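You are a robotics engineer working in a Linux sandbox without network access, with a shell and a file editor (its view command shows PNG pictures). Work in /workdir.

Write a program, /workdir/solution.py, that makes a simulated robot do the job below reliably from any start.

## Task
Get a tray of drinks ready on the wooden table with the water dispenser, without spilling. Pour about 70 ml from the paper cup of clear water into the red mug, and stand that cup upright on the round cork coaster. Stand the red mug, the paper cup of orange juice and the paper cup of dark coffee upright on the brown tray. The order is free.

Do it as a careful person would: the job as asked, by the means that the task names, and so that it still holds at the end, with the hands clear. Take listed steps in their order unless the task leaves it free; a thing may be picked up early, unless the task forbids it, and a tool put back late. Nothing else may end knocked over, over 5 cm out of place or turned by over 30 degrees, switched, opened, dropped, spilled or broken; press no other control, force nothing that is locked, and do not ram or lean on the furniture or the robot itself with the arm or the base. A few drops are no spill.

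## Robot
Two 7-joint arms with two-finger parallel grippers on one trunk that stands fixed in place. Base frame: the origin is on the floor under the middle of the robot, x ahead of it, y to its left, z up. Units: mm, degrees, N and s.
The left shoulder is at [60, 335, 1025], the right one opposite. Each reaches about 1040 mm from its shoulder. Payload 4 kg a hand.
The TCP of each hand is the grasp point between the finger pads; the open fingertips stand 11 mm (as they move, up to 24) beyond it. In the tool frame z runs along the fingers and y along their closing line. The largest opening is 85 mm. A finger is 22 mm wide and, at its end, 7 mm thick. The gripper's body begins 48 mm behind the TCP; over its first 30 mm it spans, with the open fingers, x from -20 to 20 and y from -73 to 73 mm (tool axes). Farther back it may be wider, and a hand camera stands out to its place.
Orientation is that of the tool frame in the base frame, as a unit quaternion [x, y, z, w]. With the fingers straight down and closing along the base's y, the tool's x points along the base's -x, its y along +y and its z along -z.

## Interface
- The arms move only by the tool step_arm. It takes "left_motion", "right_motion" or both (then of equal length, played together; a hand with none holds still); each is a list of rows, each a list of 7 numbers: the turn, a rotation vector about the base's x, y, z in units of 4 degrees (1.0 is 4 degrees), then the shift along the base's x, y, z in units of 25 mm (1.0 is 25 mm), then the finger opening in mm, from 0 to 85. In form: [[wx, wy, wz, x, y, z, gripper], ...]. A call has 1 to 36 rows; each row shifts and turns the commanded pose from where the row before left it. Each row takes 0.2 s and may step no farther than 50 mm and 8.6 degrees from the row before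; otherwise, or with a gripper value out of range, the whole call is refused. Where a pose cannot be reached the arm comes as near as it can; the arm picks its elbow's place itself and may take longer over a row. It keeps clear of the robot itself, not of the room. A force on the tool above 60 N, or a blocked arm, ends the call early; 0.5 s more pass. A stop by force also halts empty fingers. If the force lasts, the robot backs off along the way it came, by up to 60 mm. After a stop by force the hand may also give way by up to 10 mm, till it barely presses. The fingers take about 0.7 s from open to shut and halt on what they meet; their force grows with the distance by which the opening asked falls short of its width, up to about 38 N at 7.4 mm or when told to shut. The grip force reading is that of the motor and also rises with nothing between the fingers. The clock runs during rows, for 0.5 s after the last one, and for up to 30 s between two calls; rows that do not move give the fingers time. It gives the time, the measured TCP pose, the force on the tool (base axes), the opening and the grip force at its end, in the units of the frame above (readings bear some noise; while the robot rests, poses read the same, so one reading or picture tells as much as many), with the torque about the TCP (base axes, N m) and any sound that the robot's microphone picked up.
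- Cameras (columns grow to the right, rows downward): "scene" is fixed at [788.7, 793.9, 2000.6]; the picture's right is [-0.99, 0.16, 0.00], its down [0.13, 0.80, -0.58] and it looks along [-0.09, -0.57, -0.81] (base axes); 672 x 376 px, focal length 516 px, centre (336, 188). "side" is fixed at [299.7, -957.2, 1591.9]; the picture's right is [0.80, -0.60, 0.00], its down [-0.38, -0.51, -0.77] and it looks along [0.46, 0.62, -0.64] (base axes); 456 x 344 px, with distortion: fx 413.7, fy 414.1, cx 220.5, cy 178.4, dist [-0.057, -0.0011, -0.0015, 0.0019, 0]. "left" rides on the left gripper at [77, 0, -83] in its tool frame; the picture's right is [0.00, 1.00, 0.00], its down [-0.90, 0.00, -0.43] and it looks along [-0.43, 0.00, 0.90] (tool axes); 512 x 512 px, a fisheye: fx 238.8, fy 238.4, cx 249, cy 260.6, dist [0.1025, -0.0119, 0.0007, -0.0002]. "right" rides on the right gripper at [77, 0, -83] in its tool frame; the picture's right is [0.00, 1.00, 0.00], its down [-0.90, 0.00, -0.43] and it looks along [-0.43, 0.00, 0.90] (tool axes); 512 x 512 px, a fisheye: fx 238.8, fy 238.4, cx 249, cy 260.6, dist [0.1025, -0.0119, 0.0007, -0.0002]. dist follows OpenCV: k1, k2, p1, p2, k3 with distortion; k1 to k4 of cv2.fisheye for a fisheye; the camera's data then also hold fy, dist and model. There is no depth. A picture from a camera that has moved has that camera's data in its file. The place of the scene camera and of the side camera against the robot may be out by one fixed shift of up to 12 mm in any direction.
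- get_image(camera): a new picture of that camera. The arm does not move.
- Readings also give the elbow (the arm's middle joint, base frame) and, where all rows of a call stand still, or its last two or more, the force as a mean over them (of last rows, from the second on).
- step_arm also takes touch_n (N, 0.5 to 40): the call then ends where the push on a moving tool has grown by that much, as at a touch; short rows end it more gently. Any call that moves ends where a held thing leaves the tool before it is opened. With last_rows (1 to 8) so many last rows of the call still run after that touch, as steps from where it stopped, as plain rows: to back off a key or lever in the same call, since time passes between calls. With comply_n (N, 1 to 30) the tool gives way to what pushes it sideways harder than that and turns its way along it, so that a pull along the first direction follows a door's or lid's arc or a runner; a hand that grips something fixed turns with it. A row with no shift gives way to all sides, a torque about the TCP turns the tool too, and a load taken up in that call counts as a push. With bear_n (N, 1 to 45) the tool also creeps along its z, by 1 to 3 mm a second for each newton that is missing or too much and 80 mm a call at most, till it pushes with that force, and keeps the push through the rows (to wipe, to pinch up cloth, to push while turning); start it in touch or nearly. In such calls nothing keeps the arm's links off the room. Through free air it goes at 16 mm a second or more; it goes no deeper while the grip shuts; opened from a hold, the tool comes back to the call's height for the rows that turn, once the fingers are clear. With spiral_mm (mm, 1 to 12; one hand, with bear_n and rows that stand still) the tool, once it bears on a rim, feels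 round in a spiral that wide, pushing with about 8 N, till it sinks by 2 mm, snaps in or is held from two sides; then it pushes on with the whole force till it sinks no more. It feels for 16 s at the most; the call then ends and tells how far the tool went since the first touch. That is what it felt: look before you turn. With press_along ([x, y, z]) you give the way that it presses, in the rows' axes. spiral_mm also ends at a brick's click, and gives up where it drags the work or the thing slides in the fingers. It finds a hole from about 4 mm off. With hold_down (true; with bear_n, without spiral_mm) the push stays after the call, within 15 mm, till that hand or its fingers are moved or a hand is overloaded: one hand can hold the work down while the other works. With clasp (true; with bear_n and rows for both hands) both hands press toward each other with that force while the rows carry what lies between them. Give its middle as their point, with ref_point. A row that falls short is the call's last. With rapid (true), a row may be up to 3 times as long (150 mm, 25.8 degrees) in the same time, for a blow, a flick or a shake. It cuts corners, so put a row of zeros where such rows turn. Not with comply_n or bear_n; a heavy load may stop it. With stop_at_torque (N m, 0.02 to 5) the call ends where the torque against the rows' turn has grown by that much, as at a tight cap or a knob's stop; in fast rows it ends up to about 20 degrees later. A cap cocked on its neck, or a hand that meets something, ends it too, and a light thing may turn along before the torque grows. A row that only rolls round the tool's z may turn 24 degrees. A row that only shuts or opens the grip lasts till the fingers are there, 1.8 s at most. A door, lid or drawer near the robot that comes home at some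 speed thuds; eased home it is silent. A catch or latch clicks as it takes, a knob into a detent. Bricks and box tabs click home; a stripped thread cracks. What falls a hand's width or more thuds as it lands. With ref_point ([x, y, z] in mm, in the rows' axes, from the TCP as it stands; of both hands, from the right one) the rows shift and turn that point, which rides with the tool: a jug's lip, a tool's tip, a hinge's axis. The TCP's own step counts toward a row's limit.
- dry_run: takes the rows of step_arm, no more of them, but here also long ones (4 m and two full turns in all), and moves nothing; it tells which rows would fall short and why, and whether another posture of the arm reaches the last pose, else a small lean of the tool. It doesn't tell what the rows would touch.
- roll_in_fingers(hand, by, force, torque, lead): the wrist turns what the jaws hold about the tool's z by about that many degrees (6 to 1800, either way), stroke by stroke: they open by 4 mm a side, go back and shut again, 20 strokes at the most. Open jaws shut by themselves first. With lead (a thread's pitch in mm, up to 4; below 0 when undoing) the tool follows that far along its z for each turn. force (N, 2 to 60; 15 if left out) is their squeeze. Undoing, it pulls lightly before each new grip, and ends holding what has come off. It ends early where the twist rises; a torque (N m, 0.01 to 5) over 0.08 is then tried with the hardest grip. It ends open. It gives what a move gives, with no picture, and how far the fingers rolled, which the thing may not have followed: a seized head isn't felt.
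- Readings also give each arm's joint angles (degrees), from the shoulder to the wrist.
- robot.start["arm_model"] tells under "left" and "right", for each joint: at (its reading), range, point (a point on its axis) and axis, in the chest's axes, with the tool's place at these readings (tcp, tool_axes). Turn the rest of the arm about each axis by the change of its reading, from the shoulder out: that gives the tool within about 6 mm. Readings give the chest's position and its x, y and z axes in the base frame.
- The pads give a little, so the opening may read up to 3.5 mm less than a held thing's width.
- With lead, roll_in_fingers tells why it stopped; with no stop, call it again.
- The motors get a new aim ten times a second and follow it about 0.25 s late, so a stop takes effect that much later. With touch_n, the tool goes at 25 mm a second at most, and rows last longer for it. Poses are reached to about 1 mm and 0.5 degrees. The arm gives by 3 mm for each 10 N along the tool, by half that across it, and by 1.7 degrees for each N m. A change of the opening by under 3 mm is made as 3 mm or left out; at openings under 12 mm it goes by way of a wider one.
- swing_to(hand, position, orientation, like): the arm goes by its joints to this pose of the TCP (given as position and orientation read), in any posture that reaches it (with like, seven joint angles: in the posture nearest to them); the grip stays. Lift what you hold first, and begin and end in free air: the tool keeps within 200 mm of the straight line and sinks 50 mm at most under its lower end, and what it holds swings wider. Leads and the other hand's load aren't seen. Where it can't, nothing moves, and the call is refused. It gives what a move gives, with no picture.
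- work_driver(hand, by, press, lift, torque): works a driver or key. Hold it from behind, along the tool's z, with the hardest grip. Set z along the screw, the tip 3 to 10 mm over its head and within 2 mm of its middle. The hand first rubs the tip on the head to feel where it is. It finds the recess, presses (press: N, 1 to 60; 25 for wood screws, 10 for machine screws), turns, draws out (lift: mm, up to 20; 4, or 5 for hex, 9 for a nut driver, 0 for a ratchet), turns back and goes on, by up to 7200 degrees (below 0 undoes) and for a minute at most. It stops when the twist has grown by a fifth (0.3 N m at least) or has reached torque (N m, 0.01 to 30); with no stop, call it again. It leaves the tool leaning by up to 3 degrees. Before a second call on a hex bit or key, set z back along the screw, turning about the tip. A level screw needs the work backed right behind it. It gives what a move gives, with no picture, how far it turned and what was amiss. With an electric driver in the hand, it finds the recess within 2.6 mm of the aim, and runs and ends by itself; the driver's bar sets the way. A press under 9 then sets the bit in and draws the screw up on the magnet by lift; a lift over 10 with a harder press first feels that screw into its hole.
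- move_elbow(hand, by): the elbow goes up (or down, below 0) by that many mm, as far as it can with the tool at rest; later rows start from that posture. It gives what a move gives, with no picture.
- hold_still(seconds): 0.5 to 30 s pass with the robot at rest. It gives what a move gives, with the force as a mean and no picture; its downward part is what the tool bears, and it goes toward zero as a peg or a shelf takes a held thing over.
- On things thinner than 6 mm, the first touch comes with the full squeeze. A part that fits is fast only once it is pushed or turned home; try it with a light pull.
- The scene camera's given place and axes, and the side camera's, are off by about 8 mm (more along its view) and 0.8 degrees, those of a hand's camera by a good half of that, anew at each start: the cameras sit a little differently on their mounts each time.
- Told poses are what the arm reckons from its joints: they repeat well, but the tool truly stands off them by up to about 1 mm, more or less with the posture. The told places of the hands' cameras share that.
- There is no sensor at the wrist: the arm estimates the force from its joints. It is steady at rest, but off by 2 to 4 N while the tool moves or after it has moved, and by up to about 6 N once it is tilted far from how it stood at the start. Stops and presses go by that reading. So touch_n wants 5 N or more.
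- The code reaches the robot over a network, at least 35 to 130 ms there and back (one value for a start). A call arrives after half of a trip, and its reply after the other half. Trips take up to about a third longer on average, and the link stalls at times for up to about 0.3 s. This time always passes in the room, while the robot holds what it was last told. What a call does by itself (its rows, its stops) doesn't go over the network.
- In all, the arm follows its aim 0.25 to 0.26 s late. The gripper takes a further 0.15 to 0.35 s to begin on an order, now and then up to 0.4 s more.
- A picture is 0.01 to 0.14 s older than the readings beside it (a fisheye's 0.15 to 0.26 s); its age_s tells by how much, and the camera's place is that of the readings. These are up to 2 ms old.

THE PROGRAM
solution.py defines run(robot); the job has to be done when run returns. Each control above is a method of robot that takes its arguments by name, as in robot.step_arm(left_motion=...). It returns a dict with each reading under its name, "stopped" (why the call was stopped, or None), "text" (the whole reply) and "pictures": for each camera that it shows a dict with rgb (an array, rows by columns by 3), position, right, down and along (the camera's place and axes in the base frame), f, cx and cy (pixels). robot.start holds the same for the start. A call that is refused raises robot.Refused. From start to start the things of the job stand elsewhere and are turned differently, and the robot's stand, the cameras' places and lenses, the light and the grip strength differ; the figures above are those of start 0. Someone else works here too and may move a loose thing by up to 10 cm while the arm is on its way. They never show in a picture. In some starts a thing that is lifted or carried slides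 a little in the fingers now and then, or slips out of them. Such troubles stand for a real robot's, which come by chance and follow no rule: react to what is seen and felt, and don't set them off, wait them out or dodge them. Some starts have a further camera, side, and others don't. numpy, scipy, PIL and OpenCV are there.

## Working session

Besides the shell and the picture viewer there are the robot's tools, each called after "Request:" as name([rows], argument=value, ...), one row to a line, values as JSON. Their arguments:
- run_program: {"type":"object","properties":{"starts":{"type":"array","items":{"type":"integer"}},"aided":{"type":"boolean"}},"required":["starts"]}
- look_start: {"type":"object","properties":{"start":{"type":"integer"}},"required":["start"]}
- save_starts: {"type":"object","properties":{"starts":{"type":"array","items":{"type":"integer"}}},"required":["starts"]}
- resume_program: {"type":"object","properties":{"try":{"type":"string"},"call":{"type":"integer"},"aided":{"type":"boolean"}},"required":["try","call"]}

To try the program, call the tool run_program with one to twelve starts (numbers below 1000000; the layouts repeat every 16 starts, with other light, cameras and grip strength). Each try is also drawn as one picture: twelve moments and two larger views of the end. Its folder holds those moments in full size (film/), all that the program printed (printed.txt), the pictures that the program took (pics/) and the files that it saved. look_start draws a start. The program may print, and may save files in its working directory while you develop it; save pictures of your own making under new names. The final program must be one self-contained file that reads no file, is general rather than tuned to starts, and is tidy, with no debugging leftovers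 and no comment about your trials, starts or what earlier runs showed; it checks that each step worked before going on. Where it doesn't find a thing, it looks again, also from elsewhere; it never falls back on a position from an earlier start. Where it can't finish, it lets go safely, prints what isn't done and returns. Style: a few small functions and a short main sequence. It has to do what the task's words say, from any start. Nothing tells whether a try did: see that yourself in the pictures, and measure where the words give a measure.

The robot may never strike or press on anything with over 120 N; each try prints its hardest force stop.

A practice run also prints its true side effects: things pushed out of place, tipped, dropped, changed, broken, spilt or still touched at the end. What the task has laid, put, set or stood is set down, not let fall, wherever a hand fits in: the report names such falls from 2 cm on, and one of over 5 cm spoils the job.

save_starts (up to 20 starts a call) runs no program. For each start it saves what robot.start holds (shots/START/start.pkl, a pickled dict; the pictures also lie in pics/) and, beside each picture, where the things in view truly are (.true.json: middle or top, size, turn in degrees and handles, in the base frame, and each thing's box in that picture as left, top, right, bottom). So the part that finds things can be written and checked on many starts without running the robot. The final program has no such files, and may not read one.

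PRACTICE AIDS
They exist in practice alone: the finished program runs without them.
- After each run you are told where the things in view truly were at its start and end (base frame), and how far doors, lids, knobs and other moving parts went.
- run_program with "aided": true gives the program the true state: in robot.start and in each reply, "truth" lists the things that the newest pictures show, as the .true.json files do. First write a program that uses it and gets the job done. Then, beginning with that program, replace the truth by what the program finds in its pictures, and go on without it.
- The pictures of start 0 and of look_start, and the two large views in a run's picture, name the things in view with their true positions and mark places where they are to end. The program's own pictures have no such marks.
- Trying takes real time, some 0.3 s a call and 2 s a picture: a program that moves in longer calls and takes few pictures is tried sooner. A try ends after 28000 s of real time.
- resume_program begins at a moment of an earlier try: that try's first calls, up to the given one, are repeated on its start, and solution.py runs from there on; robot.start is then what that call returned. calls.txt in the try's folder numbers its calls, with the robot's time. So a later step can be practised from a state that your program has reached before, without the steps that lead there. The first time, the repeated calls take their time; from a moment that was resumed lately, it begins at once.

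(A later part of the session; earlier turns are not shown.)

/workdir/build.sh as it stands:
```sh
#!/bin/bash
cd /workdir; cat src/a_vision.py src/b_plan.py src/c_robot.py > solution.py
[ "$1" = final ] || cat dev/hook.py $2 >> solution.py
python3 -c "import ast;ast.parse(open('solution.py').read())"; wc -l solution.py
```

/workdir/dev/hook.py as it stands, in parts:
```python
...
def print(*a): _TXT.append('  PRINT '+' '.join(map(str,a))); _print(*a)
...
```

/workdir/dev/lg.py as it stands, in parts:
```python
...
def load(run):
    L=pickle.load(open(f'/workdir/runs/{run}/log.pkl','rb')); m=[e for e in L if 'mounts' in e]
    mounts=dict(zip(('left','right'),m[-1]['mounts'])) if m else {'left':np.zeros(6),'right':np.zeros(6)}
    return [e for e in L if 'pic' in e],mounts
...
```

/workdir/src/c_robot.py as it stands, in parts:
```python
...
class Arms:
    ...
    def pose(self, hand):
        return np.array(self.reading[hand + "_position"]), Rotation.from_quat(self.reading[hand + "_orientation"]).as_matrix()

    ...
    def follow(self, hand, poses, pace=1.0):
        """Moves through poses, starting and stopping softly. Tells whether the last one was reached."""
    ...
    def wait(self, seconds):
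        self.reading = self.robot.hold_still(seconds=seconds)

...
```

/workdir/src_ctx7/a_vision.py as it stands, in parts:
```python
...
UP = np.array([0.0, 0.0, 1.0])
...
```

```bash
cd /workdir
cat > dev/e_lift.py <<'E'
def _run(robot):
    arms=Arms(robot); h='right'; arms.opening[h]=66.
    def show(tag):
        r=arms.reading; t=robot.get_image(camera=h).get('truth') or []
        m=[(x['centre'],x.get('tilt')) for x in t if 'mug' in str(x.get('kind',x.get('name'))) and x['centre'][0]<1000]
        print(tag,'%.1f'%r['t'],r[h+'_position'],r[h+'_finger_gap'],r[h+'_gripper_force'],r[h+'_wrist_force'],r['stopped'],m,[l for l in r['text'].split('\n') if 'heard' in l or 'sound' in l])
    p0,ax=arms.pose(h); print(np.round(ax[:,2],2))
    if MODE=='same':
        arms.follow(h,[(p0+111*UP,ax)],1); print(arms.reading['text'][-700:]); show('after')
    else:
        show('start')
        for i in range(1,12):
            arms.follow(h,[(p0+STEP*i*UP,ax)],PACE); show(i)
            if arms.reading['stopped']: arms.wait(1); show('w'); break
E
(cat dev/e_lift.py; echo "MODE='same'") > /tmp/e.py; ./build.sh dev /tmp/e.py; grep -n "def held_truth" -A8 dev/lg.py
```

```text
1367 solution.py
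20:def held_truth(e,v):
21-    c=[t for t in (e['truth'] or []) if 'centre' in t and t.get('size',[0])[-1] in (80.0,95.0) and np.linalg.norm(np.array(t['centre'])-v.tcp)<70]
22-    return min(c,key=lambda t:np.linalg.norm(np.array(t['centre'])-v.tcp)) if c else None
23-if __name__=='__main__':
24-    E,m=load(sys.argv[1]); ns=list(map(int,sys.argv[2:])); montage([e for e in E if e['n'] in ns])
```

Request:
resume_program(try="063_start3206", call=293, aided=true)

```text
start 3206: the program ran to its end; ended at 422 s after 2 calls; force stops 0; side effects: mug tipped; spilled 63 ml or g; mug was dropped, not set down; something was spilt; picture: runs/064_start3206/film.png
truly, at the start (base frame, mm): paper cup middle [779.0, 168.0, 790.0], turned -13.0 degrees; mug middle [973.0, 45.0, 797.0], turned 75.0 degrees; coaster top [660.0, -25.0, 756.0], turned 90.0 degrees; tray top [669.0, -496.0, 754.0], turned 61.0 degrees; paper cup middle [733.0, 287.0, 790.0], turned 98.0 degrees; paper cup middle [964.0, 238.0, 790.0], turned -149.0 degrees
truly, at the end (base frame, mm): paper cup middle [628.0, 45.0, 793.0], turned -106.0 degrees; mug middle [650.0, -76.0, 793.0], turned 51.0 degrees; coaster top [658.0, -19.0, 756.0], turned 90.0 degrees; tray top [669.0, -496.0, 754.0], turned 61.0 degrees; paper cup middle [740.0, -442.0, 794.0], turned 68.0 degrees; paper cup middle [637.0, -479.0, 794.0], turned 172.0 degrees; hot tap lever middle [893.0, -135.0, 913.0], turned to -0.0 degrees (shut 0.0, open 13.0); cold tap lever middle [893.0, -229.0, 913.0], turned to -0.0 degrees (shut 0.0, open 13.0); coaster middle [658.0, -19.0, 753.0], turned 90.0 degrees; drip grille middle [897.0, -182.0, 776.0], turned -90.0 degrees; drip tray middle [896.0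, -182.0, 767.0], turned -90.0 degrees; water dispenser middle [1006.0, -182.0, 933.0], turned -90.0 degrees; serving tray middle [669.0, -496.0, 761.0], turned 61.0 degrees
truly, parts that move: cold tap lever turns from 0 (shut) to 13 (open) degrees: -0 at the start, -0 to -0 on the way, -0 at the end; hot tap lever turns from 0 (shut) to 13 (open) degrees: -0 at the start, -0 to -0 on the way, -0 at the end
[ 0.5  0.2 -0.9]
4.7
left_gripper_force: 0.2
left_joint angles: [-77.1, 7.2, -7.5, 110.9, 4.3, 12.2, -3.9]
left_elbow: [66.0, 382.1, 1441.9]
right_position: [703.1, -153.4, 949.3]
right_orientation: [0.952, 0.165, 0.255, -0.046]
right_wrist_force: [1.7, 1.5, -0.7]
right_moment: [-0.15, 0.26, 0.11]
right_finger_gap: 66.2
right_gripper_force: 0.1
right_joint angles: [-0.2, 37.0, -23.4, 84.1, 21.5, 32.5, -10.8]
right_elbow: [310.9, -336.9, 1362.0]
right joints allow a turn about the tool's z of: [220.0, -220.0]
chest position: [0.1, -0.1, 1024.9]
chest axes: [[1.0, 0.0, 0.0], [0.0, 1.0, 0.0], [0.0, 0.0, 1.0]]
stopped in row 8 (right hand): the held thing left the tool; the commanded pose is now the measured one
after 422.4 [703.1, -153.4, 949.3] 66.2 0.1 [1.7, 1.5, -0.7] stopped in row 8 (right hand): the held thing left the tool; the commanded pose is now the measured one [([648.0, -78.0, 793.0], 89)] []
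```

```bash
cd /workdir; (cat dev/e_lift.py; echo "MODE='steps'; STEP=10; PACE=0.15") > /tmp/e.py; ./build.sh dev /tmp/e.py
```

```text
1367 solution.py
```

Request:
resume_program(try="063_start3206", call=293, aided=true)

```text
start 3206: the program ran to its end; ended at 434 s after 23 calls; force stops 0; side effects: none; picture: runs/065_start3206/film.png
truly, at the start (base frame, mm): paper cup middle [779.0, 168.0, 790.0], turned -13.0 degrees; mug middle [973.0, 45.0, 797.0], turned 75.0 degrees; coaster top [660.0, -25.0, 756.0], turned 90.0 degrees; tray top [669.0, -496.0, 754.0], turned 61.0 degrees; paper cup middle [733.0, 287.0, 790.0], turned 98.0 degrees; paper cup middle [964.0, 238.0, 790.0], turned -149.0 degrees
truly, at the end (base frame, mm): paper cup middle [660.0, -26.0, 796.0], turned -32.0 degrees; mug middle [719.0, -161.0, 797.0], turned -4.0 degrees; tray top [669.0, -496.0, 754.0], turned 61.0 degrees; paper cup middle [740.0, -442.0, 794.0], turned 68.0 degrees; paper cup middle [637.0, -479.0, 794.0], turned 172.0 degrees; hot tap lever middle [893.0, -135.0, 913.0], turned to -0.0 degrees (shut 0.0, open 13.0); cold tap lever middle [893.0, -229.0, 913.0], turned to -0.0 degrees (shut 0.0, open 13.0); coaster middle [660.0, -25.0, 753.0], turned 90.0 degrees; drip grille middle [897.0, -182.0, 776.0], turned -90.0 degrees; drip tray middle [896.0, -182.0, 767.0], turned -90.0 degrees; water dispenser middle [1006.0, -182.0, 933.0], turned -90.0 degrees; serving tray middle [669.0, -496.0, 761.0], turned 61.0 degrees
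truly, parts that move: hot tap lever turns from 0 (shut) to 13 (open) degrees: -0 at the start, -0 to -0 on the way, -0 at the end; cold tap lever turns from 0 (shut) to 13 (open) degrees: -0 at the start, -0 to -0 on the way, -0 at the end
[ 0.5  0.2 -0.9]
start 420.2 [703.2, -154.3, 837.5] 78.4 31.2 [2.0, 1.5, -4.1] None [([720.0, -149.0, 811.0], 0)] []
1 421.4 [703.9, -153.7, 848.6] 78.4 30.5 [1.1, 1.5, -4.6] None [([720.0, -149.0, 822.0], 0)] []
2 422.6 [702.5, -154.5, 856.5] 78.4 30.5 [0.7, 1.3, -3.9] None [([719.0, -150.0, 830.0], 0)] []
3 423.8 [703.6, -154.7, 868.2] 78.4 30.7 [1.4, 0.8, -4.1] None [([720.0, -150.0, 842.0], 0)] []
4 425.0 [703.0, -153.7, 877.1] 78.4 30.9 [0.8, 0.4, -5.3] None [([719.0, -149.0, 850.0], 0)] []
5 426.3 [703.9, -154.3, 887.4] 78.4 30.8 [0.6, 0.2, -3.5] None [([720.0, -150.0, 861.0], 0)] []
6 427.5 [702.8, -154.3, 897.6] 78.4 30.9 [1.0, 1.7, -3.8] None [([719.0, -149.0, 871.0], 0)] []
7 428.7 [703.4, -154.7, 907.8] 78.4 30.7 [1.3, 0.9, -4.9] None [([720.0, -150.0, 881.0], 0)] []
8 429.9 [703.3, -154.7, 917.7] 78.4 30.9 [1.3, 0.9, -4.3] None [([720.0, -150.0, 891.0], 0)] []
9 431.1 [702.9, -153.4, 926.6] 78.4 30.9 [1.3, 1.2, -3.7] None [([719.0, -149.0, 900.0], 0)] []
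10 432.4 [703.4, -154.2, 938.5] 66.2 0.1 [2.1, 1.4, -0.1] stopped in row 3 (right hand): the held thing left the tool; the commanded pose is now the measured one [([756.0, -168.0, 796.0], 45)] []
w 434.0 [703.4, -154.5, 938.5] 66.2 0.1 [1.6, 2.0, -0.2] None [([719.0, -161.0, 797.0], 0)] []
```

```bash
cd /workdir; ./build.sh final; cmp solution.py dev/final_v3.py && echo same; python3 dev/ml.py 063; python3 dev/wet.py 063; cat dev/wet.py
```

```text
1299 solution.py
same
063_start3200 68(1.00) 68(1.00) 66(1.00) | Poured 69 ml of 70 ml.
063_start3201 70(1.00) 69(1.00) 65(1.00) | Poured 69 ml of 70 ml.
063_start3202 71(1.00) 67(1.00) | Poured 67 ml of 70 ml.
063_start3203 76(0.90) 75(0.90) 77(0.87) | Poured 72 ml of 70 ml.
063_start3204 70(0.96) 68(0.93) | Poured 68 ml of 70 ml.
063_start3205 67(1.00) | Poured 68 ml of 70 ml.
063_start3206  | t between the fingers / Setback: the water is not where it was / Poured 68 ml of 70 ml. / Not done: the water does not stand ready on the coaster. / Not done: the mug does not stand ready on the tray.
063_start3207 69(1.00) 69(0.99) 69(1.00) | Poured 66 ml of 70 ml.
063_start3208 75(1.00) 76(1.00) 74(1.00) | Poured 69 ml of 70 ml.
063_start3209 70(0.99) 70(0.99) 67(1.00) | Poured 70 ml of 70 ml.
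063_start3210 68(1.00) 68(1.00) 68(1.00) | Poured 66 ml of 70 ml.
063_start3211 67(0.88) 67(0.87) 68(0.84) | Poured 66 ml of 70 ml.
"""table top before/after, rectified from overview pictures: wet.py RUNPREFIX.."""
import sys; sys.path[:0]=['dev']
from ml import *
def ortho(V,G):
    acc=np.zeros(G.shape); W=np.zeros(G.shape[:2])
    ims=[]
    for v in V:
        s=v.sees(G); d=np.linalg.norm(G-v.eye,axis=-1); ims.append((np.where(s,1/d,0),v.sample(v.picture['rgb'].astype(np.float32),G)))
    w=np.array([i[0] for i in ims]); best=w.mean((1,2)).argmax(); return ims[best][1],best
def site(V):
    # pour site: where the mug was seen last before the first tilted picture
    k=next(i for i,v in enumerate(V) if abs(v.axes[2,1])>.05)
    for v in V[k::-1]:
        f=abs(v.axes[2,1])<.05 and find_vessels(v)
        if f and 'mug' in f: return f['mug'],[v for v in V if abs(v.axes[2,1])>.05]
if __name__=='__main__':
    tiles=[]
    for run in sorted(sum((glob.glob('runs/%s*'%p) for p in sys.argv[1:]),[])):
        V=pics(run); m,T=site(V); G=grid(at_height(m,TABLE),150,1.5)[::-1,::-1].copy()
        b,k=ortho(V[-5:],G); a,_=ortho([V[k]],G)
        t=np.hstack([a,b]); t=np.clip((t/np.median(t[...,1])-.45)*230,0,255).astype(np.uint8)[:,:,::-1].copy()
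        down=-T[0].axes@tool_axes(0,30).T@UP; az=T[0].azimuth
        cv2.circle(t,(301,100),26,(0,0,255),1)
        cv2.putText(t,'%s n%d'%(run[5:].replace('start',''),len(T)//3),(3,12),0,.45,(0,255,255)); tiles.append(t)
    tiles+=[tiles[0]*0]*(-len(tiles)%4); cv2.imwrite('dev/v.png',np.vstack([np.hstack(tiles[i:i+4]) for i in range(0,len(tiles),4)]))
```

View /workdir/dev/v.png

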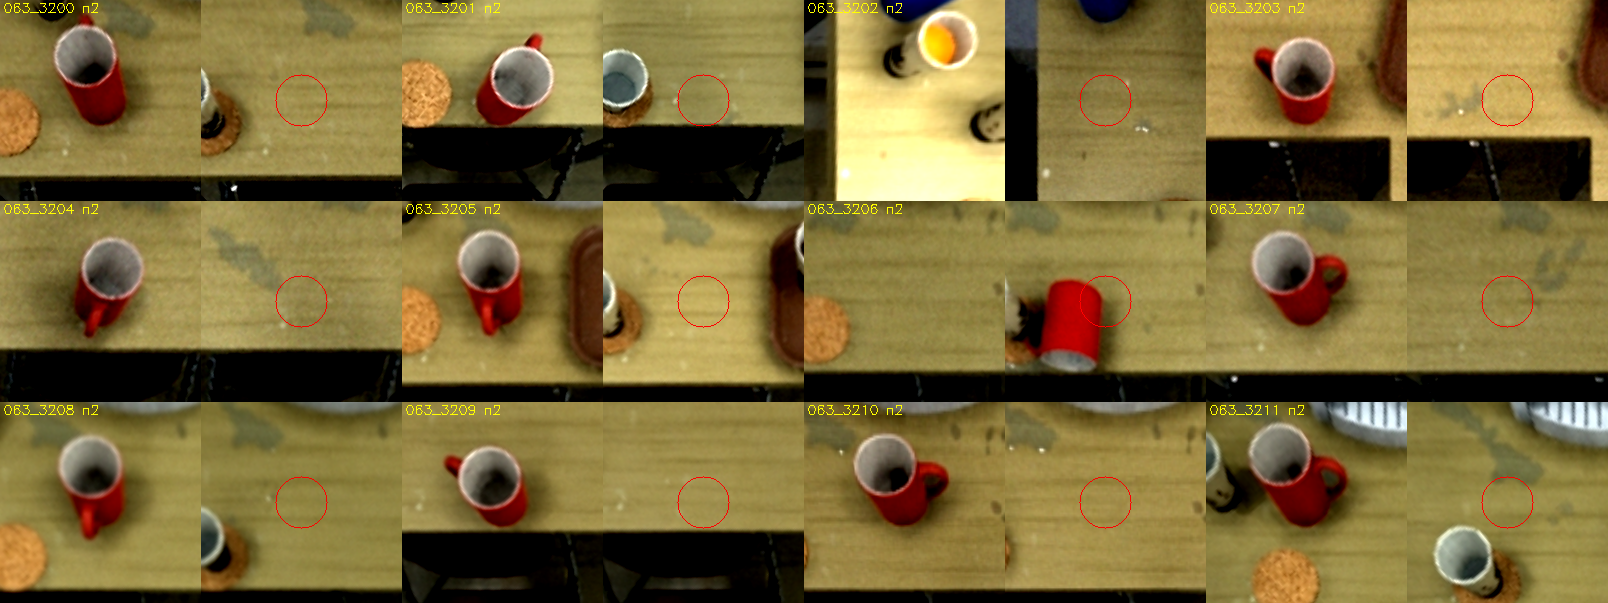

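Request:
run_program(starts=[7212,7213,7214,7215,7216,7217,7218,7219,7220,7221,7222,7223], aided=false)

```text
start 7212: the program ran to its end; ended at 625 s after 429 calls; force stops 0; side effects: none; picture: runs/066_start7212/film.png
truly, at the start (base frame, mm): paper cup middle [867.0, 54.0, 790.0], turned -94.0 degrees; mug middle [994.0, 41.0, 797.0], turned -86.0 degrees; coaster top [718.0, 96.0, 756.0], turned -177.0 degrees; tray top [709.0, -463.0, 754.0], turned 36.0 degrees; paper cup middle [797.0, 324.0, 790.0], turned -102.0 degrees; paper cup middle [972.0, 219.0, 790.0], turned 145.0 degrees
truly, at the end (base frame, mm): paper cup middle [716.0, 98.0, 796.0], turned -96.0 degrees; mug middle [682.0, -542.0, 801.0], turned -4.0 degrees; coaster top [718.0, 96.0, 756.0], turned -177.0 degrees; tray top [709.0, -463.0, 754.0], turned 36.0 degrees; paper cup middle [799.0, -446.0, 794.0], turned -154.0 degrees; paper cup middle [687.0, -442.0, 794.0], turned 104.0 degrees
truly, parts that move: cold tap lever turns from 0 (shut) to 13 (open) degrees: -0 at the start, -0 to -0 on the way, -0 at the end; dispenser power switch turns from -12 (shut) to 12 (open) degrees: -12 at the start, -12 to -12 on the way, -12 at the end; dispenser heat switch turns from -12 (shut) to 12 (open) degrees: -12 at the start, -12 to -12 on the way, -12 at the end; hot tap lever turns from 0 (shut) to 13 (open) degrees: -0 at the start, -0 to -0 on the way, -0 at the end
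Setback: there is no room at the juice
Poured 68 ml of 70 ml.

start 7213: the program ran to its end; ended at 469 s after 324 calls; force stops 0; side effects: none; picture: runs/066_start7213/film.png
truly, at the start (base frame, mm): paper cup middle [879.0, 20.0, 790.0], turned 8.0 degrees; mug middle [659.0, -54.0, 797.0], turned -39.0 degrees; coaster top [692.0, 130.0, 756.0], turned 28.0 degrees; tray top [679.0, -521.0, 754.0], turned -12.0 degrees; paper cup middle [847.0, 157.0, 790.0], turned 158.0 degrees; paper cup middle [955.0, 201.0, 790.0], turned -125.0 degrees
truly, at the end (base frame, mm): paper cup middle [692.0, 130.0, 796.0], turned 9.0 degrees; mug middle [603.0, -556.0, 801.0], turned -49.0 degrees; coaster top [692.0, 130.0, 756.0], turned 28.0 degrees; tray top [679.0, -521.0, 754.0], turned -12.0 degrees; paper cup middle [755.0, -575.0, 794.0], turned 118.0 degrees; paper cup middle [686.0, -488.0, 794.0], turned -175.0 degrees
truly, parts that move: cold tap lever turns from 0 (shut) to 13 (open) degrees: -0 at the start, -0 to -0 on the way, -0 at the end; dispenser power switch turns from -12 (shut) to 12 (open) degrees: -12 at the start, -12 to -12 on the way, -12 at the end; dispenser heat switch turns from -12 (shut) to 12 (open) degrees: -12 at the start, -12 to -12 on the way, -12 at the end; hot tap lever turns from 0 (shut) to 13 (open) degrees: -0 at the start, -0 to -0 on the way, -0 at the end
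Poured 66 ml of 70 ml.

start 7214: the program ran to its end; ended at 535 s after 369 calls; force stops 0; side effects: none; picture: runs/066_start7214/film.png
truly, at the start (base frame, mm): paper cup middle [776.0, 57.0, 790.0], turned 43.0 degrees; mug middle [597.0, 1.0, 797.0], turned -116.0 degrees; coaster top [623.0, 199.0, 756.0], turned 137.0 degrees; tray top [664.0, -535.0, 754.0], turned -141.0 degrees; paper cup middle [813.0, 365.0, 790.0], turned 64.0 degrees; paper cup middle [944.0, 193.0, 790.0], turned 98.0 degrees; coaster middle [623.0, 199.0, 753.0], turned 137.0 degrees
truly, at the end (base frame, mm): paper cup middle [625.0, 197.0, 796.0], turned 92.0 degrees; mug middle [626.0, -499.0, 801.0], turned 154.0 degrees; coaster top [623.0, 199.0, 756.0], turned 137.0 degrees; tray top [664.0, -535.0, 754.0], turned -141.0 degrees; paper cup middle [614.0, -610.0, 794.0], turned -16.0 degrees; paper cup middle [741.0, -510.0, 794.0], turned 48.0 degrees
truly, parts that move: hot tap lever turns from 0 (shut) to 13 (open) degrees: -0 at the start, -0 to -0 on the way, -0 at the end; cold tap lever turns from 0 (shut) to 13 (open) degrees: -0 at the start, -0 to -0 on the way, -0 at the end; dispenser power switch turns from -12 (shut) to 12 (open) degrees: -12 at the start, -12 to -12 on the way, -12 at the end; dispenser heat switch turns from -12 (shut) to 12 (open) degrees: -12 at the start, -12 to -12 on the way, -12 at the end
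Poured 66 ml of 70 ml.

start 7215: the program ran to its end; ended at 633 s after 421 calls; force stops 0; side effects: none; picture: runs/066_start7215/film.png
truly, at the start (base frame, mm): paper cup middle [524.0, -423.0, 790.0], turned -12.0 degrees; mug middle [466.0, -592.0, 797.0], turned -86.0 degrees; coaster top [362.0, -288.0, 756.0], turned 125.0 degrees; tray top [389.0, -973.0, 754.0], turned -107.0 degrees; paper cup middle [712.0, -146.0, 790.0], turned 180.0 degrees; paper cup middle [700.0, -367.0, 790.0], turned 96.0 degrees; hot tap lever middle [593.0, -635.0, 913.0], turned to -0.0 degrees (shut 0.0, open 13.0); cold tap lever middle [593.0, -729.0, 913.0], turned to -0.0 degrees (shut 0.0, open 13.0); mug middle [800.0, -218.0, 797.0], turned -90.0 degrees; coaster middle [362.0, -288.0, 753.0], turned 125.0 degrees; water dispenser middle [706.0, -682.0, 933.0], turned -90.0 degrees
truly, at the end (base frame, mm): paper cup middle [364.0, -290.0, 796.0], turned -8.0 degrees; mug middle [444.0, -922.0, 801.0], turned -101.0 degrees; coaster top [362.0, -288.0, 756.0], turned 125.0 degrees; tray top [389.0, -973.0, 754.0], turned -107.0 degrees; paper cup middle [397.0, -1055.0, 794.0], turned 100.0 degrees; paper cup middle [354.0, -964.0, 794.0], turned 46.0 degrees; serving tray middle [389.0, -973.0, 761.0], turned -107.0 degrees; cold tap lever middle [593.0, -729.0, 913.0], turned to -0.0 degrees (shut 0.0, open 13.0); dispenser power switch middle [677.0, -825.0, 990.0], turned to -12.0 degrees (shut -12.0, open 12.0); hot tap lever middle [593.0, -635.0, 913.0], turned to -0.0 degrees (shut 0.0, open 13.0)
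truly, parts that move: hot tap lever turns from 0 (shut) to 13 (open) degrees: -0 at the start, -0 to -0 on the way, -0 at the end; cold tap lever turns from 0 (shut) to 13 (open) degrees: -0 at the start, -0 to -0 on the way, -0 at the end; dispenser power switch turns from -12 (shut) to 12 (open) degrees: -12 at the start, -12 to -12 on the way, -12 at the end; dispenser heat switch turns from -12 (shut) to 12 (open) degrees: -12 at the start, -12 to -12 on the way, -12 at the end; upper desk drawer slides from 0 (shut) to 270 (open) mm: 0 at the start, 0 to 0 on the way, 0 at the end
Setback: the mug has left the fingers
Poured 68 ml of 70 ml.

start 7216: the program ran to its end; ended at 468 s after 324 calls; force stops 0; side effects: none; picture: runs/066_start7216/film.png
truly, at the start (base frame, mm): paper cup middle [908.0, 17.0, 790.0], turned -60.0 degrees; mug middle [780.0, -55.0, 797.0], turned 4.0 degrees; coaster top [729.0, 84.0, 756.0], turned -154.0 degrees; tray top [844.0, -590.0, 754.0], turned -29.0 degrees; paper cup middle [691.0, 304.0, 790.0], turned -19.0 degrees; paper cup middle [932.0, 214.0, 790.0], turned 147.0 degrees
truly, at the end (base frame, mm): paper cup middle [729.0, 85.0, 796.0], turned -33.0 degrees; mug middle [807.0, -527.0, 801.0], turned -26.0 degrees; coaster top [728.0, 83.0, 756.0], turned -154.0 degrees; tray top [844.0, -590.0, 754.0], turned -29.0 degrees; paper cup middle [934.0, -599.0, 794.0], turned -89.0 degrees; paper cup middle [827.0, -622.0, 794.0], turned 86.0 degrees
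truly, parts that move: cold tap lever turns from 0 (shut) to 13 (open) degrees: -0 at the start, -0 to -0 on the way, -0 at the end; dispenser power switch turns from -12 (shut) to 12 (open) degrees: -12 at the start, -12 to -12 on the way, -12 at the end; dispenser heat switch turns from -12 (shut) to 12 (open) degrees: -12 at the start, -12 to -12 on the way, -12 at the end; hot tap lever turns from 0 (shut) to 13 (open) degrees: -0 at the start, -0 to -0 on the way, -0 at the end
Poured 67 ml of 70 ml.

start 7217: the program ran to its end; ended at 445 s after 296 calls; force stops 0; side effects: none; picture: runs/066_start7217/film.png
truly, at the start (base frame, mm): paper cup middle [757.0, 93.0, 790.0], turned -167.0 degrees; mug middle [602.0, 2.0, 797.0], turned -24.0 degrees; coaster top [594.0, 133.0, 756.0], turned 7.0 degrees; tray top [670.0, -320.0, 754.0], turned -90.0 degrees; paper cup middle [713.0, 276.0, 790.0], turned -5.0 degrees; paper cup middle [908.0, 175.0, 790.0], turned 52.0 degrees; coaster middle [594.0, 133.0, 753.0], turned 7.0 degrees; serving tray middle [670.0, -320.0, 761.0], turned -90.0 degrees
truly, at the end (base frame, mm): paper cup middle [592.0, 133.0, 796.0], turned 162.0 degrees; mug middle [651.0, -322.0, 801.0], turned -4.0 degrees; coaster top [594.0, 132.0, 756.0], turned 7.0 degrees; tray top [670.0, -320.0, 754.0], turned -90.0 degrees; paper cup middle [706.0, -403.0, 794.0], turned -54.0 degrees; paper cup middle [705.0, -238.0, 794.0], turned 22.0 degrees
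truly, parts that move: hot tap lever turns from 0 (shut) to 13 (open) degrees: -0 at the start, -0 to -0 on the way, -0 at the end; cold tap lever turns from 0 (shut) to 13 (open) degrees: -0 at the start, -0 to -0 on the way, -0 at the end; dispenser power switch turns from -12 (shut) to 12 (open) degrees: -12 at the start, -12 to -12 on the way, -12 at the end; dispenser heat switch turns from -12 (shut) to 12 (open) degrees: -12 at the start, -12 to -12 on the way, -12 at the end
Poured 72 ml of 70 ml.

start 7218: the program ran to its end; ended at 556 s after 361 calls; force stops 0; side effects: none; picture: runs/066_start7218/film.png
truly, at the start (base frame, mm): paper cup middle [443.0, -398.0, 790.0], turned 45.0 degrees; mug middle [430.0, -581.0, 797.0], turned 156.0 degrees; coaster top [402.0, -258.0, 756.0], turned 155.0 degrees; tray top [299.0, -930.0, 754.0], turned -50.0 degrees; paper cup middle [655.0, -144.0, 790.0], turned 178.0 degrees; paper cup middle [559.0, -274.0, 790.0], turned 119.0 degrees; hot tap lever middle [543.0, -585.0, 913.0], turned to -0.0 degrees (shut 0.0, open 13.0); cold tap lever middle [543.0, -679.0, 913.0], turned to -0.0 degrees (shut 0.0, open 13.0); coaster middle [402.0, -258.0, 753.0], turned 155.0 degrees
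truly, at the end (base frame, mm): paper cup middle [403.0, -256.0, 796.0], turned 44.0 degrees; mug middle [218.0, -874.0, 801.0], turned 87.0 degrees; coaster top [402.0, -258.0, 756.0], turned 155.0 degrees; tray top [299.0, -930.0, 754.0], turned -50.0 degrees; paper cup middle [327.0, -908.0, 794.0], turned 98.0 degrees; paper cup middle [325.0, -1015.0, 794.0], turned 9.0 degrees; serving tray middle [299.0, -930.0, 761.0], turned -50.0 degrees; cold tap lever middle [543.0, -679.0, 913.0], turned to -0.0 degrees (shut 0.0, open 13.0); dispenser power switch middle [627.0, -775.0, 990.0], turned to -12.0 degrees (shut -12.0, open 12.0); dispenser heat switch middle [669.0, -775.0, 990.0], turned to -12.0 degrees (shut -12.0, open 12.0); hot tap lever middle [543.0, -585.0, 913.0], turned to -0.0 degrees (shut 0.0, open 13.0)
truly, parts that move: hot tap lever turns from 0 (shut) to 13 (open) degrees: -0 at the start, -0 to -0 on the way, -0 at the end; cold tap lever turns from 0 (shut) to 13 (open) degrees: -0 at the start, -0 to -0 on the way, -0 at the end; dispenser power switch turns from -12 (shut) to 12 (open) degrees: -12 at the start, -12 to -12 on the way, -12 at the end; dispenser heat switch turns from -12 (shut) to 12 (open) degrees: -12 at the start, -12 to -12 on the way, -12 at the end; upper desk drawer slides from 0 (shut) to 270 (open) mm: 0 at the start, 0 to 0 on the way, 0 at the end
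Poured 68 ml of 70 ml.

start 7219: the program ran to its end; ended at 420 s after 285 calls; force stops 0; side effects: none; picture: runs/066_start7219/film.png
truly, at the start (base frame, mm): paper cup middle [795.0, 164.0, 790.0], turned -27.0 degrees; mug middle [663.0, -146.0, 797.0], turned 61.0 degrees; coaster top [668.0, 163.0, 756.0], turned -155.0 degrees; tray top [717.0, -424.0, 754.0], turned 78.0 degrees; paper cup middle [846.0, 395.0, 790.0], turned 29.0 degrees; paper cup middle [965.0, 259.0, 790.0], turned -6.0 degrees
truly, at the end (base frame, mm): paper cup middle [668.0, 162.0, 796.0], turned -17.0 degrees; mug middle [737.0, -494.0, 801.0], turned 81.0 degrees; coaster top [668.0, 163.0, 756.0], turned -155.0 degrees; tray top [717.0, -424.0, 754.0], turned 78.0 degrees; paper cup middle [769.0, -349.0, 794.0], turned 2.0 degrees; paper cup middle [678.0, -413.0, 794.0], turned -49.0 degrees
truly, parts that move: dispenser power switch turns from -12 (shut) to 12 (open) degrees: -12 at the start, -12 to -12 on the way, -12 at the end; dispenser heat switch turns from -12 (shut) to 12 (open) degrees: -12 at the start, -12 to -12 on the way, -12 at the end; cold tap lever turns from 0 (shut) to 13 (open) degrees: -0 at the start, -0 to -0 on the way, -0 at the end; hot tap lever turns from 0 (shut) to 13 (open) degrees: -0 at the start, -0 to -0 on the way, -0 at the end
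Poured 71 ml of 70 ml.

start 7220: the program ran to its end; ended at 418 s after 280 calls; force stops 0; side effects: none; picture: runs/066_start7220/film.png
truly, at the start (base frame, mm): paper cup middle [874.0, 125.0, 790.0], turned -24.0 degrees; mug middle [653.0, 78.0, 797.0], turned 161.0 degrees; coaster top [835.0, 284.0, 756.0], turned -153.0 degrees; tray top [720.0, -270.0, 754.0], turned -90.0 degrees; paper cup middle [698.0, 324.0, 790.0], turned -19.0 degrees; paper cup middle [989.0, 209.0, 790.0], turned -88.0 degrees
truly, at the end (base frame, mm): paper cup middle [832.0, 287.0, 796.0], turned -14.0 degrees; mug middle [672.0, -261.0, 801.0], turned 151.0 degrees; coaster top [836.0, 284.0, 756.0], turned -152.0 degrees; tray top [720.0, -270.0, 754.0], turned -90.0 degrees; paper cup middle [758.0, -192.0, 794.0], turned -58.0 degrees; paper cup middle [756.0, -352.0, 794.0], turned -138.0 degrees
truly, parts that move: hot tap lever turns from 0 (shut) to 13 (open) degrees: -0 at the start, -0 to -0 on the way, -0 at the end; cold tap lever turns from 0 (shut) to 13 (open) degrees: -0 at the start, -0 to -0 on the way, -0 at the end; dispenser power switch turns from -12 (shut) to 12 (open) degrees: -12 at the start, -12 to -12 on the way, -12 at the end; dispenser heat switch turns from -12 (shut) to 12 (open) degrees: -12 at the start, -12 to -12 on the way, -12 at the end
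Poured 69 ml of 70 ml.

start 7221: the program ran to its end; ended at 417 s after 280 calls; force stops 0; side effects: none; picture: runs/066_start7221/film.png
truly, at the start (base frame, mm): paper cup middle [865.0, 33.0, 790.0], turned 14.0 degrees; mug middle [705.0, -113.0, 797.0], turned 175.0 degrees; coaster top [692.0, 21.0, 756.0], turned -41.0 degrees; tray top [720.0, -370.0, 754.0], turned -90.0 degrees; paper cup middle [789.0, 231.0, 790.0], turned -149.0 degrees; paper cup middle [938.0, 194.0, 790.0], turned -123.0 degrees
truly, at the end (base frame, mm): paper cup middle [693.0, 20.0, 796.0], turned 4.0 degrees; mug middle [669.0, -361.0, 801.0], turned 155.0 degrees; tray top [720.0, -370.0, 754.0], turned -90.0 degrees; paper cup middle [750.0, -453.0, 794.0], turned 164.0 degrees; paper cup middle [757.0, -288.0, 794.0], turned -153.0 degrees
truly, parts that move: cold tap lever turns from 0 (shut) to 13 (open) degrees: -0 at the start, -0 to -0 on the way, -0 at the end; dispenser power switch turns from -12 (shut) to 12 (open) degrees: -12 at the start, -12 to -12 on the way, -12 at the end; dispenser heat switch turns from -12 (shut) to 12 (open) degrees: -12 at the start, -12 to -12 on the way, -12 at the end; hot tap lever turns from 0 (shut) to 13 (open) degrees: -0 at the start, -0 to -0 on the way, -0 at the end
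Poured 66 ml of 70 ml.

start 7222: the program ran to its end; ended at 524 s after 375 calls; force stops 0; side effects: none; picture: runs/066_start7222/film.png
truly, at the start (base frame, mm): paper cup middle [779.0, 168.0, 790.0], turned -13.0 degrees; mug middle [973.0, 45.0, 797.0], turned 75.0 degrees; coaster top [660.0, -25.0, 756.0], turned 90.0 degrees; tray top [669.0, -496.0, 754.0], turned 61.0 degrees; paper cup middle [733.0, 287.0, 790.0], turned 98.0 degrees; paper cup middle [964.0, 238.0, 790.0], turned -149.0 degrees
truly, at the end (base frame, mm): paper cup middle [659.0, -26.0, 796.0], turned -33.0 degrees; mug middle [655.0, -485.0, 801.0], turned -23.0 degrees; coaster top [660.0, -25.0, 756.0], turned 90.0 degrees; tray top [669.0, -496.0, 754.0], turned 61.0 degrees; paper cup middle [732.0, -439.0, 794.0], turned 67.0 degrees; paper cup middle [664.0, -585.0, 794.0], turned 141.0 degrees
truly, parts that move: dispenser power switch turns from -12 (shut) to 12 (open) degrees: -12 at the start, -12 to -12 on the way, -12 at the end; cold tap lever turns from 0 (shut) to 13 (open) degrees: -0 at the start, -0 to -0 on the way, -0 at the end; dispenser heat switch turns from -12 (shut) to 12 (open) degrees: -12 at the start, -12 to -12 on the way, -12 at the end; hot tap lever turns from 0 (shut) to 13 (open) degrees: -0 at the start, -0 to -0 on the way, -0 at the end
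Poured 68 ml of 70 ml.

start 7223: the program ran to its end; ended at 486 s after 325 calls; force stops 0; side effects: none; picture: runs/066_start7223/film.png
truly, at the start (base frame, mm): paper cup middle [801.0, 165.0, 790.0], turned -91.0 degrees; mug middle [708.0, -35.0, 797.0], turned -79.0 degrees; coaster top [685.0, 205.0, 756.0], turned -100.0 degrees; tray top [844.0, -504.0, 754.0], turned 0.0 degrees; paper cup middle [681.0, 321.0, 790.0], turned 82.0 degrees; paper cup middle [969.0, 185.0, 790.0], turned 27.0 degrees
truly, at the end (base frame, mm): paper cup middle [685.0, 203.0, 796.0], turned -81.0 degrees; mug middle [745.0, -545.0, 801.0], turned -168.0 degrees; coaster top [685.0, 205.0, 756.0], turned -100.0 degrees; tray top [844.0, -504.0, 754.0], turned 0.0 degrees; paper cup middle [920.0, -538.0, 794.0], turned 22.0 degrees; paper cup middle [841.0, -467.0, 794.0], turned -25.0 degrees
truly, parts that move: dispenser power switch turns from -12 (shut) to 12 (open) degrees: -12 at the start, -12 to -12 on the way, -12 at the end; cold tap lever turns from 0 (shut) to 13 (open) degrees: -0 at the start, -0 to -0 on the way, -0 at the end; dispenser heat switch turns from -12 (shut) to 12 (open) degrees: -12 at the start, -12 to -12 on the way, -12 at the end; hot tap lever turns from 0 (shut) to 13 (open) degrees: -0 at the start, -0 to -0 on the way, -0 at the end
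Poured 66 ml of 70 ml.
```

```bash
cd /workdir; python3 dev/ml.py 066; python3 dev/wet.py 066; cp dev/v.png dev/w.png; awk '{printf "%s:%s:%s ", $1,$2,substr($4,1,4)} END{print ""}' runs/066_start7215/calls.txt | tr ' ' '\n' | sed -n 215,345p | tr '\n' ' '; python3 - <<'E'
import glob,json
print()
for f in sorted(glob.glob('/workdir/runs/066_start7215/pics/*.json'))[45:100]:
    if 'true' in f: continue
    d=json.load(open(f)); print(f.split('/')[-1][:5],[round(x) for x in d['position']],end=' | ')
E
```

```text
066_start7212 65(0.99) 71(1.00) 70(1.00) 69(0.99) | Setback: there is no room at the juice / Poured 68 ml of 70 ml.
066_start7213 67(1.00) 67(1.00) 67(1.00) | Poured 66 ml of 70 ml.
066_start7214 68(1.00) 69(1.00) 68(1.00) | Poured 66 ml of 70 ml.
066_start7215 69(0.99) 69(1.00) 64(1.00) | Setback: the mug has left the fingers / Poured 68 ml of 70 ml.
066_start7216 66(1.00) 66(1.00) 64(1.00) | Poured 67 ml of 70 ml.
066_start7217 73(1.00) 73(0.99) 70(1.00) | Poured 72 ml of 70 ml.
066_start7218 71(0.98) 66(0.99) | Poured 68 ml of 70 ml.
066_start7219 73(1.00) 72(0.98) 73(0.96) | Poured 71 ml of 70 ml.
066_start7220 71(1.00) 72(1.00) 68(1.00) | Poured 69 ml of 70 ml.
066_start7221 67(1.00) 67(1.00) 66(1.00) | Poured 66 ml of 70 ml.
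066_start7222 68(1.00) 68(1.00) 64(1.00) | Poured 68 ml of 70 ml.
066_start7223 70(1.00) 70(1.00) 68(1.00) | Poured 66 ml of 70 ml.
215:307.9:get_ 216:308.4:dry_ 217:314.2:step 218:323.5:swin 219:323.7:dry_ 220:329.7:step 221:335.7:step 222:336.8:hold 223:336.9:get_ 224:339.0:step 225:340.1:hold 226:340.2:get_ 227:343.2:step 228:344.4:hold 229:344.4:get_ 230:346.2:step 231:348.0:step 232:349.1:hold 233:350.2:hold 234:351.3:hold 235:352.4:hold 236:353.5:hold 237:354.6:hold 238:354.7:get_ 239:356.5:step 240:357.6:hold 241:357.7:get_ 242:360.4:step 243:361.5:hold 244:361.6:get_ 245:363.1:hold 246:363.2:get_ 247:364.7:hold 248:364.8:get_ 249:365.4:dry_ 250:368.6:step 251:369.7:hold 252:369.8:get_ 253:370.3:dry_ 254:373.8:step 255:376.5:step 256:377.6:hold 257:377.7:get_ 258:379.6:step 259:380.7:hold 260:380.8:get_ 261:382.8:step 262:386.4:hold 263:389.0:step 264:390.1:hold 265:390.2:get_ 266:393.4:step 267:395.1:hold 268:396.2:hold 269:396.3:get_ 270:397.8:hold 271:397.9:get_ 272:400.9:step 273:402.0:hold 274:402.1:get_ 275:403.9:step 276:405.0:hold 277:405.1:get_ 278:407.2:step 279:410.8:hold 280:413.6:step 281:414.7:hold 282:414.8:get_ 283:418.0:step 284:419.6:hold 285:420.8:hold 286:420.9:get_ 287:422.4:hold 288:422.5:get_ 289:425.5:step 290:426.6:hold 291:426.7:get_ 292:428.6:step 293:429.6:hold 294:429.8:get_ 295:431.8:step 296:435.4:hold 297:438.4:step 298:439.5:hold 299:439.6:get_ 300:442.8:step 301:444.5:hold 302:445.6:hold 303:445.7:get_ 304:447.2:hold 305:447.3:get_ 306:447.8:dry_ 307:451.8:step 308:452.9:hold 309:453.0:get_ 310:453.6:dry_ 311:456.8:step 312:457.9:hold 313:458.0:get_ 314:460.6:step 315:461.7:hold 316:461.8:get_ 317:463.6:step 318:464.7:hold 319:464.8:get_ 320:466.6:step 321:468.6:step 322:469.7:hold 323:469.8:get_ 324:471.8:step 325:473.0:hold 326:473.1:get_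 327:473.4:dry_ 328:478.9:step 329:484.2:step 330:486.1:swin 331:486.3:dry_ 332:492.4:step 333:493.5:hold 334:493.6:get_ 335:495.7:step 336:496.8:hold 337:496.9:get_ 338:499.6:step 339:500.7:hold 340:500.8:get_ 341:502.4:step 342:503.5:hold 343:504.6:hold 344:505.7:hold 345:506.8:hold 
223_r [461, -549, 936] | 226_r [461, -549, 950] | 229_r [459, -549, 1062] | 234_r [637, -202, 1062] | 237_r [637, -203, 952] | 240_r [636, -202, 936] | 245_r [582, -213, 992] | 248_r [582, -213, 1062] | 257_l [477, -339, 1028] | 260_l [476, -339, 974] | 264_l [506, -387, 903] | 273_l [506, -386, 903] | 276_l [504, -387, 916] | 280_l [504, -388, 1028] | 282_l [504, -388, 1028] | 284_l [504, -388, 1028] | 288_l [351, -140, 1099] | 293_l [612, -189, 1046] | 297_l [612, -190, 979] | 302_l [613, -190, 978] | 306_l [580, -232, 1028] | 308_l [580, -232, 1028] | 312_l [614, -189, 1045] | 315_l [615, -188, 976] | 320_l [615, -188, 975] | 324_l [582, -233, 1026] | 327_l [582, -233, 1026] | 330_l [615, -188, 1045] | 333_l [615, -188, 976] | 338_l [615, -188, 977] | 343_l [583, -233, 1026] | 345_l [583, -233, 1026] | 349_l [461, 3, 1099] | 353_l [344, -252, 1032] | 356_l [342, -251, 922] | 359_l [343, -251, 908] | 364_l [315, -203, 978] | 367_l [314, -203, 1033] | 375_r [582, -211, 1062] | 379_r [582, -212, 992] | 382_r [637, -202, 937] | 389_r [637, -202, 937] | 392_r [637, -201, 949] | 395_r [637, -202, 1062] | 399_r [391, -628, 1103] | 404_r [446, -890, 1066] | 407_r [446, -891, 955] | 410_r [446, -890, 941] | 414_r [436, -835, 996] | 417_r [436, -835, 1066] | 424_l [436, 334, 1353] | 427_l [403, 180, 1354] | 432_r [437, -335, 1354] | 435_r [403, -180, 1353] | 438_r [374, -541, 1353] | 
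```

View /workdir/runs/066_start7215/film.png

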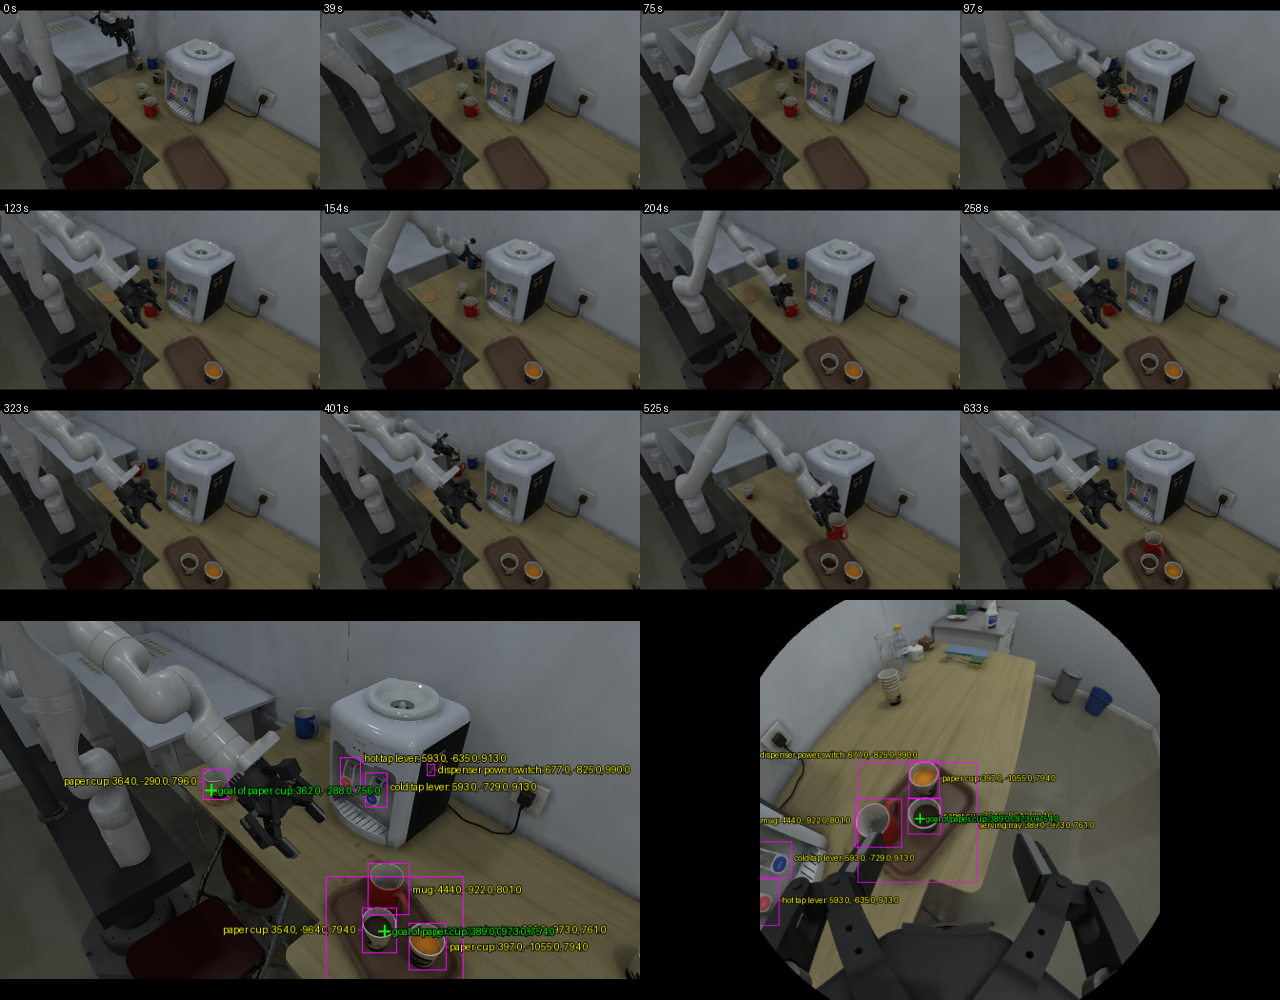

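View /workdir/dev/w.png

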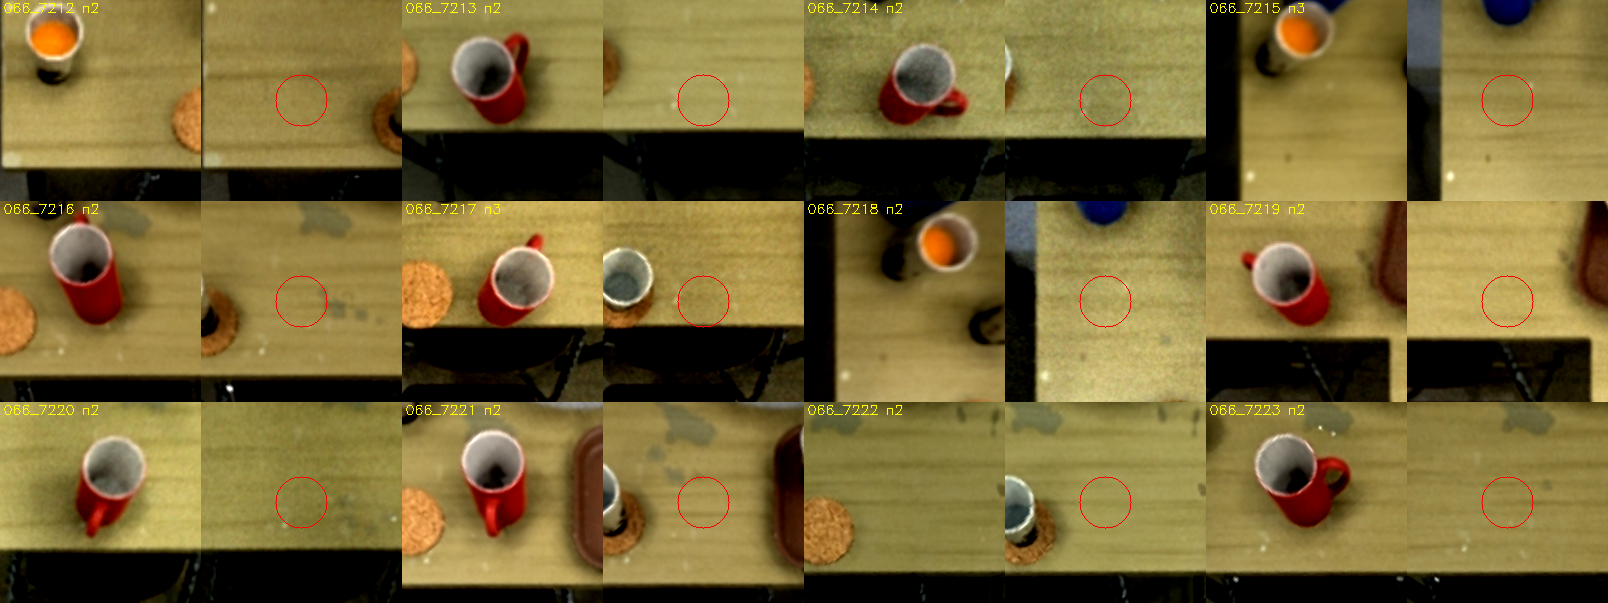

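```bash
cd /workdir; python3 - <<'E'
import glob,json
for f in sorted(glob.glob('/workdir/runs/066_start7215/pics/*.json'))[30:48]:
    if 'true' in f: continue
    d=json.load(open(f)); print(f.split('/')[-1][:5],[round(x) for x in d['position']],end=' | ')
E
echo; awk '{printf "%s:%s:%s ", $1,$2,substr($4,1,4)} END{print ""}' runs/066_start7215/calls.txt | tr ' ' '\n' | sed -n 125,200p | tr '\n' ' '
```

```text
133_r [347, -951, 925] | 137_r [319, -902, 980] | 141_r [319, -902, 1049] | 149_r [449, -527, 1062] | 152_r [449, -527, 993] | 155_r [468, -578, 937] | 163_r [468, -578, 938] | 166_r [468, -578, 951] | 174_r [467, -578, 1024] | 180_r [467, -578, 1024] | 187_r [467, -578, 1024] | 201_r [433, -484, 1104] | 209_r [442, -507, 1061] | 212_r [441, -496, 993] | 216_r [462, -549, 936] | 223_r [461, -549, 936] | 226_r [461, -549, 950] | 229_r [459, -549, 1062] | 
125:196.7:step 126:197.8:hold 127:197.9:get_ 128:200.6:step 129:201.7:hold 130:201.8:get_ 131:203.3:step 132:204.4:hold 133:205.5:hold 134:206.6:hold 135:207.7:hold 136:208.8:hold 137:208.9:get_ 138:211.1:step 139:212.2:hold 140:212.3:get_ 141:214.3:step 142:215.4:hold 143:216.5:hold 144:217.6:hold 145:218.7:hold 146:219.8:hold 147:219.9:get_ 148:221.3:hold 149:222.4:hold 150:223.5:hold 151:224.6:hold 152:225.7:hold 153:225.8:get_ 154:227.3:hold 155:228.4:hold 156:229.5:hold 157:230.6:hold 158:231.7:hold 159:231.8:get_ 160:233.3:hold 161:234.4:hold 162:235.5:hold 163:236.6:hold 164:237.7:hold 165:238.8:hold 166:239.9:hold 167:241.0:hold 168:242.2:step 169:242.3:dry_ 170:246.2:step 171:247.3:hold 172:247.4:get_ 173:247.9:dry_ 174:251.7:step 175:258.3:swin 176:260.2:dry_ 177:264.2:step 178:265.3:hold 179:265.4:get_ 180:267.6:step 181:268.7:hold 182:268.8:get_ 183:271.6:step 184:272.6:hold 185:272.8:get_ 186:274.5:step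 187:275.6:hold 188:276.7:hold 189:277.8:hold 190:278.9:hold 191:280.0:hold 192:280.1:get_ 193:281.9:step 194:283.0:hold 195:283.1:get_ 196:285.7:step 197:286.8:hold 198:286.9:get_ 199:287.5:dry_ 200:291.9:step 
```

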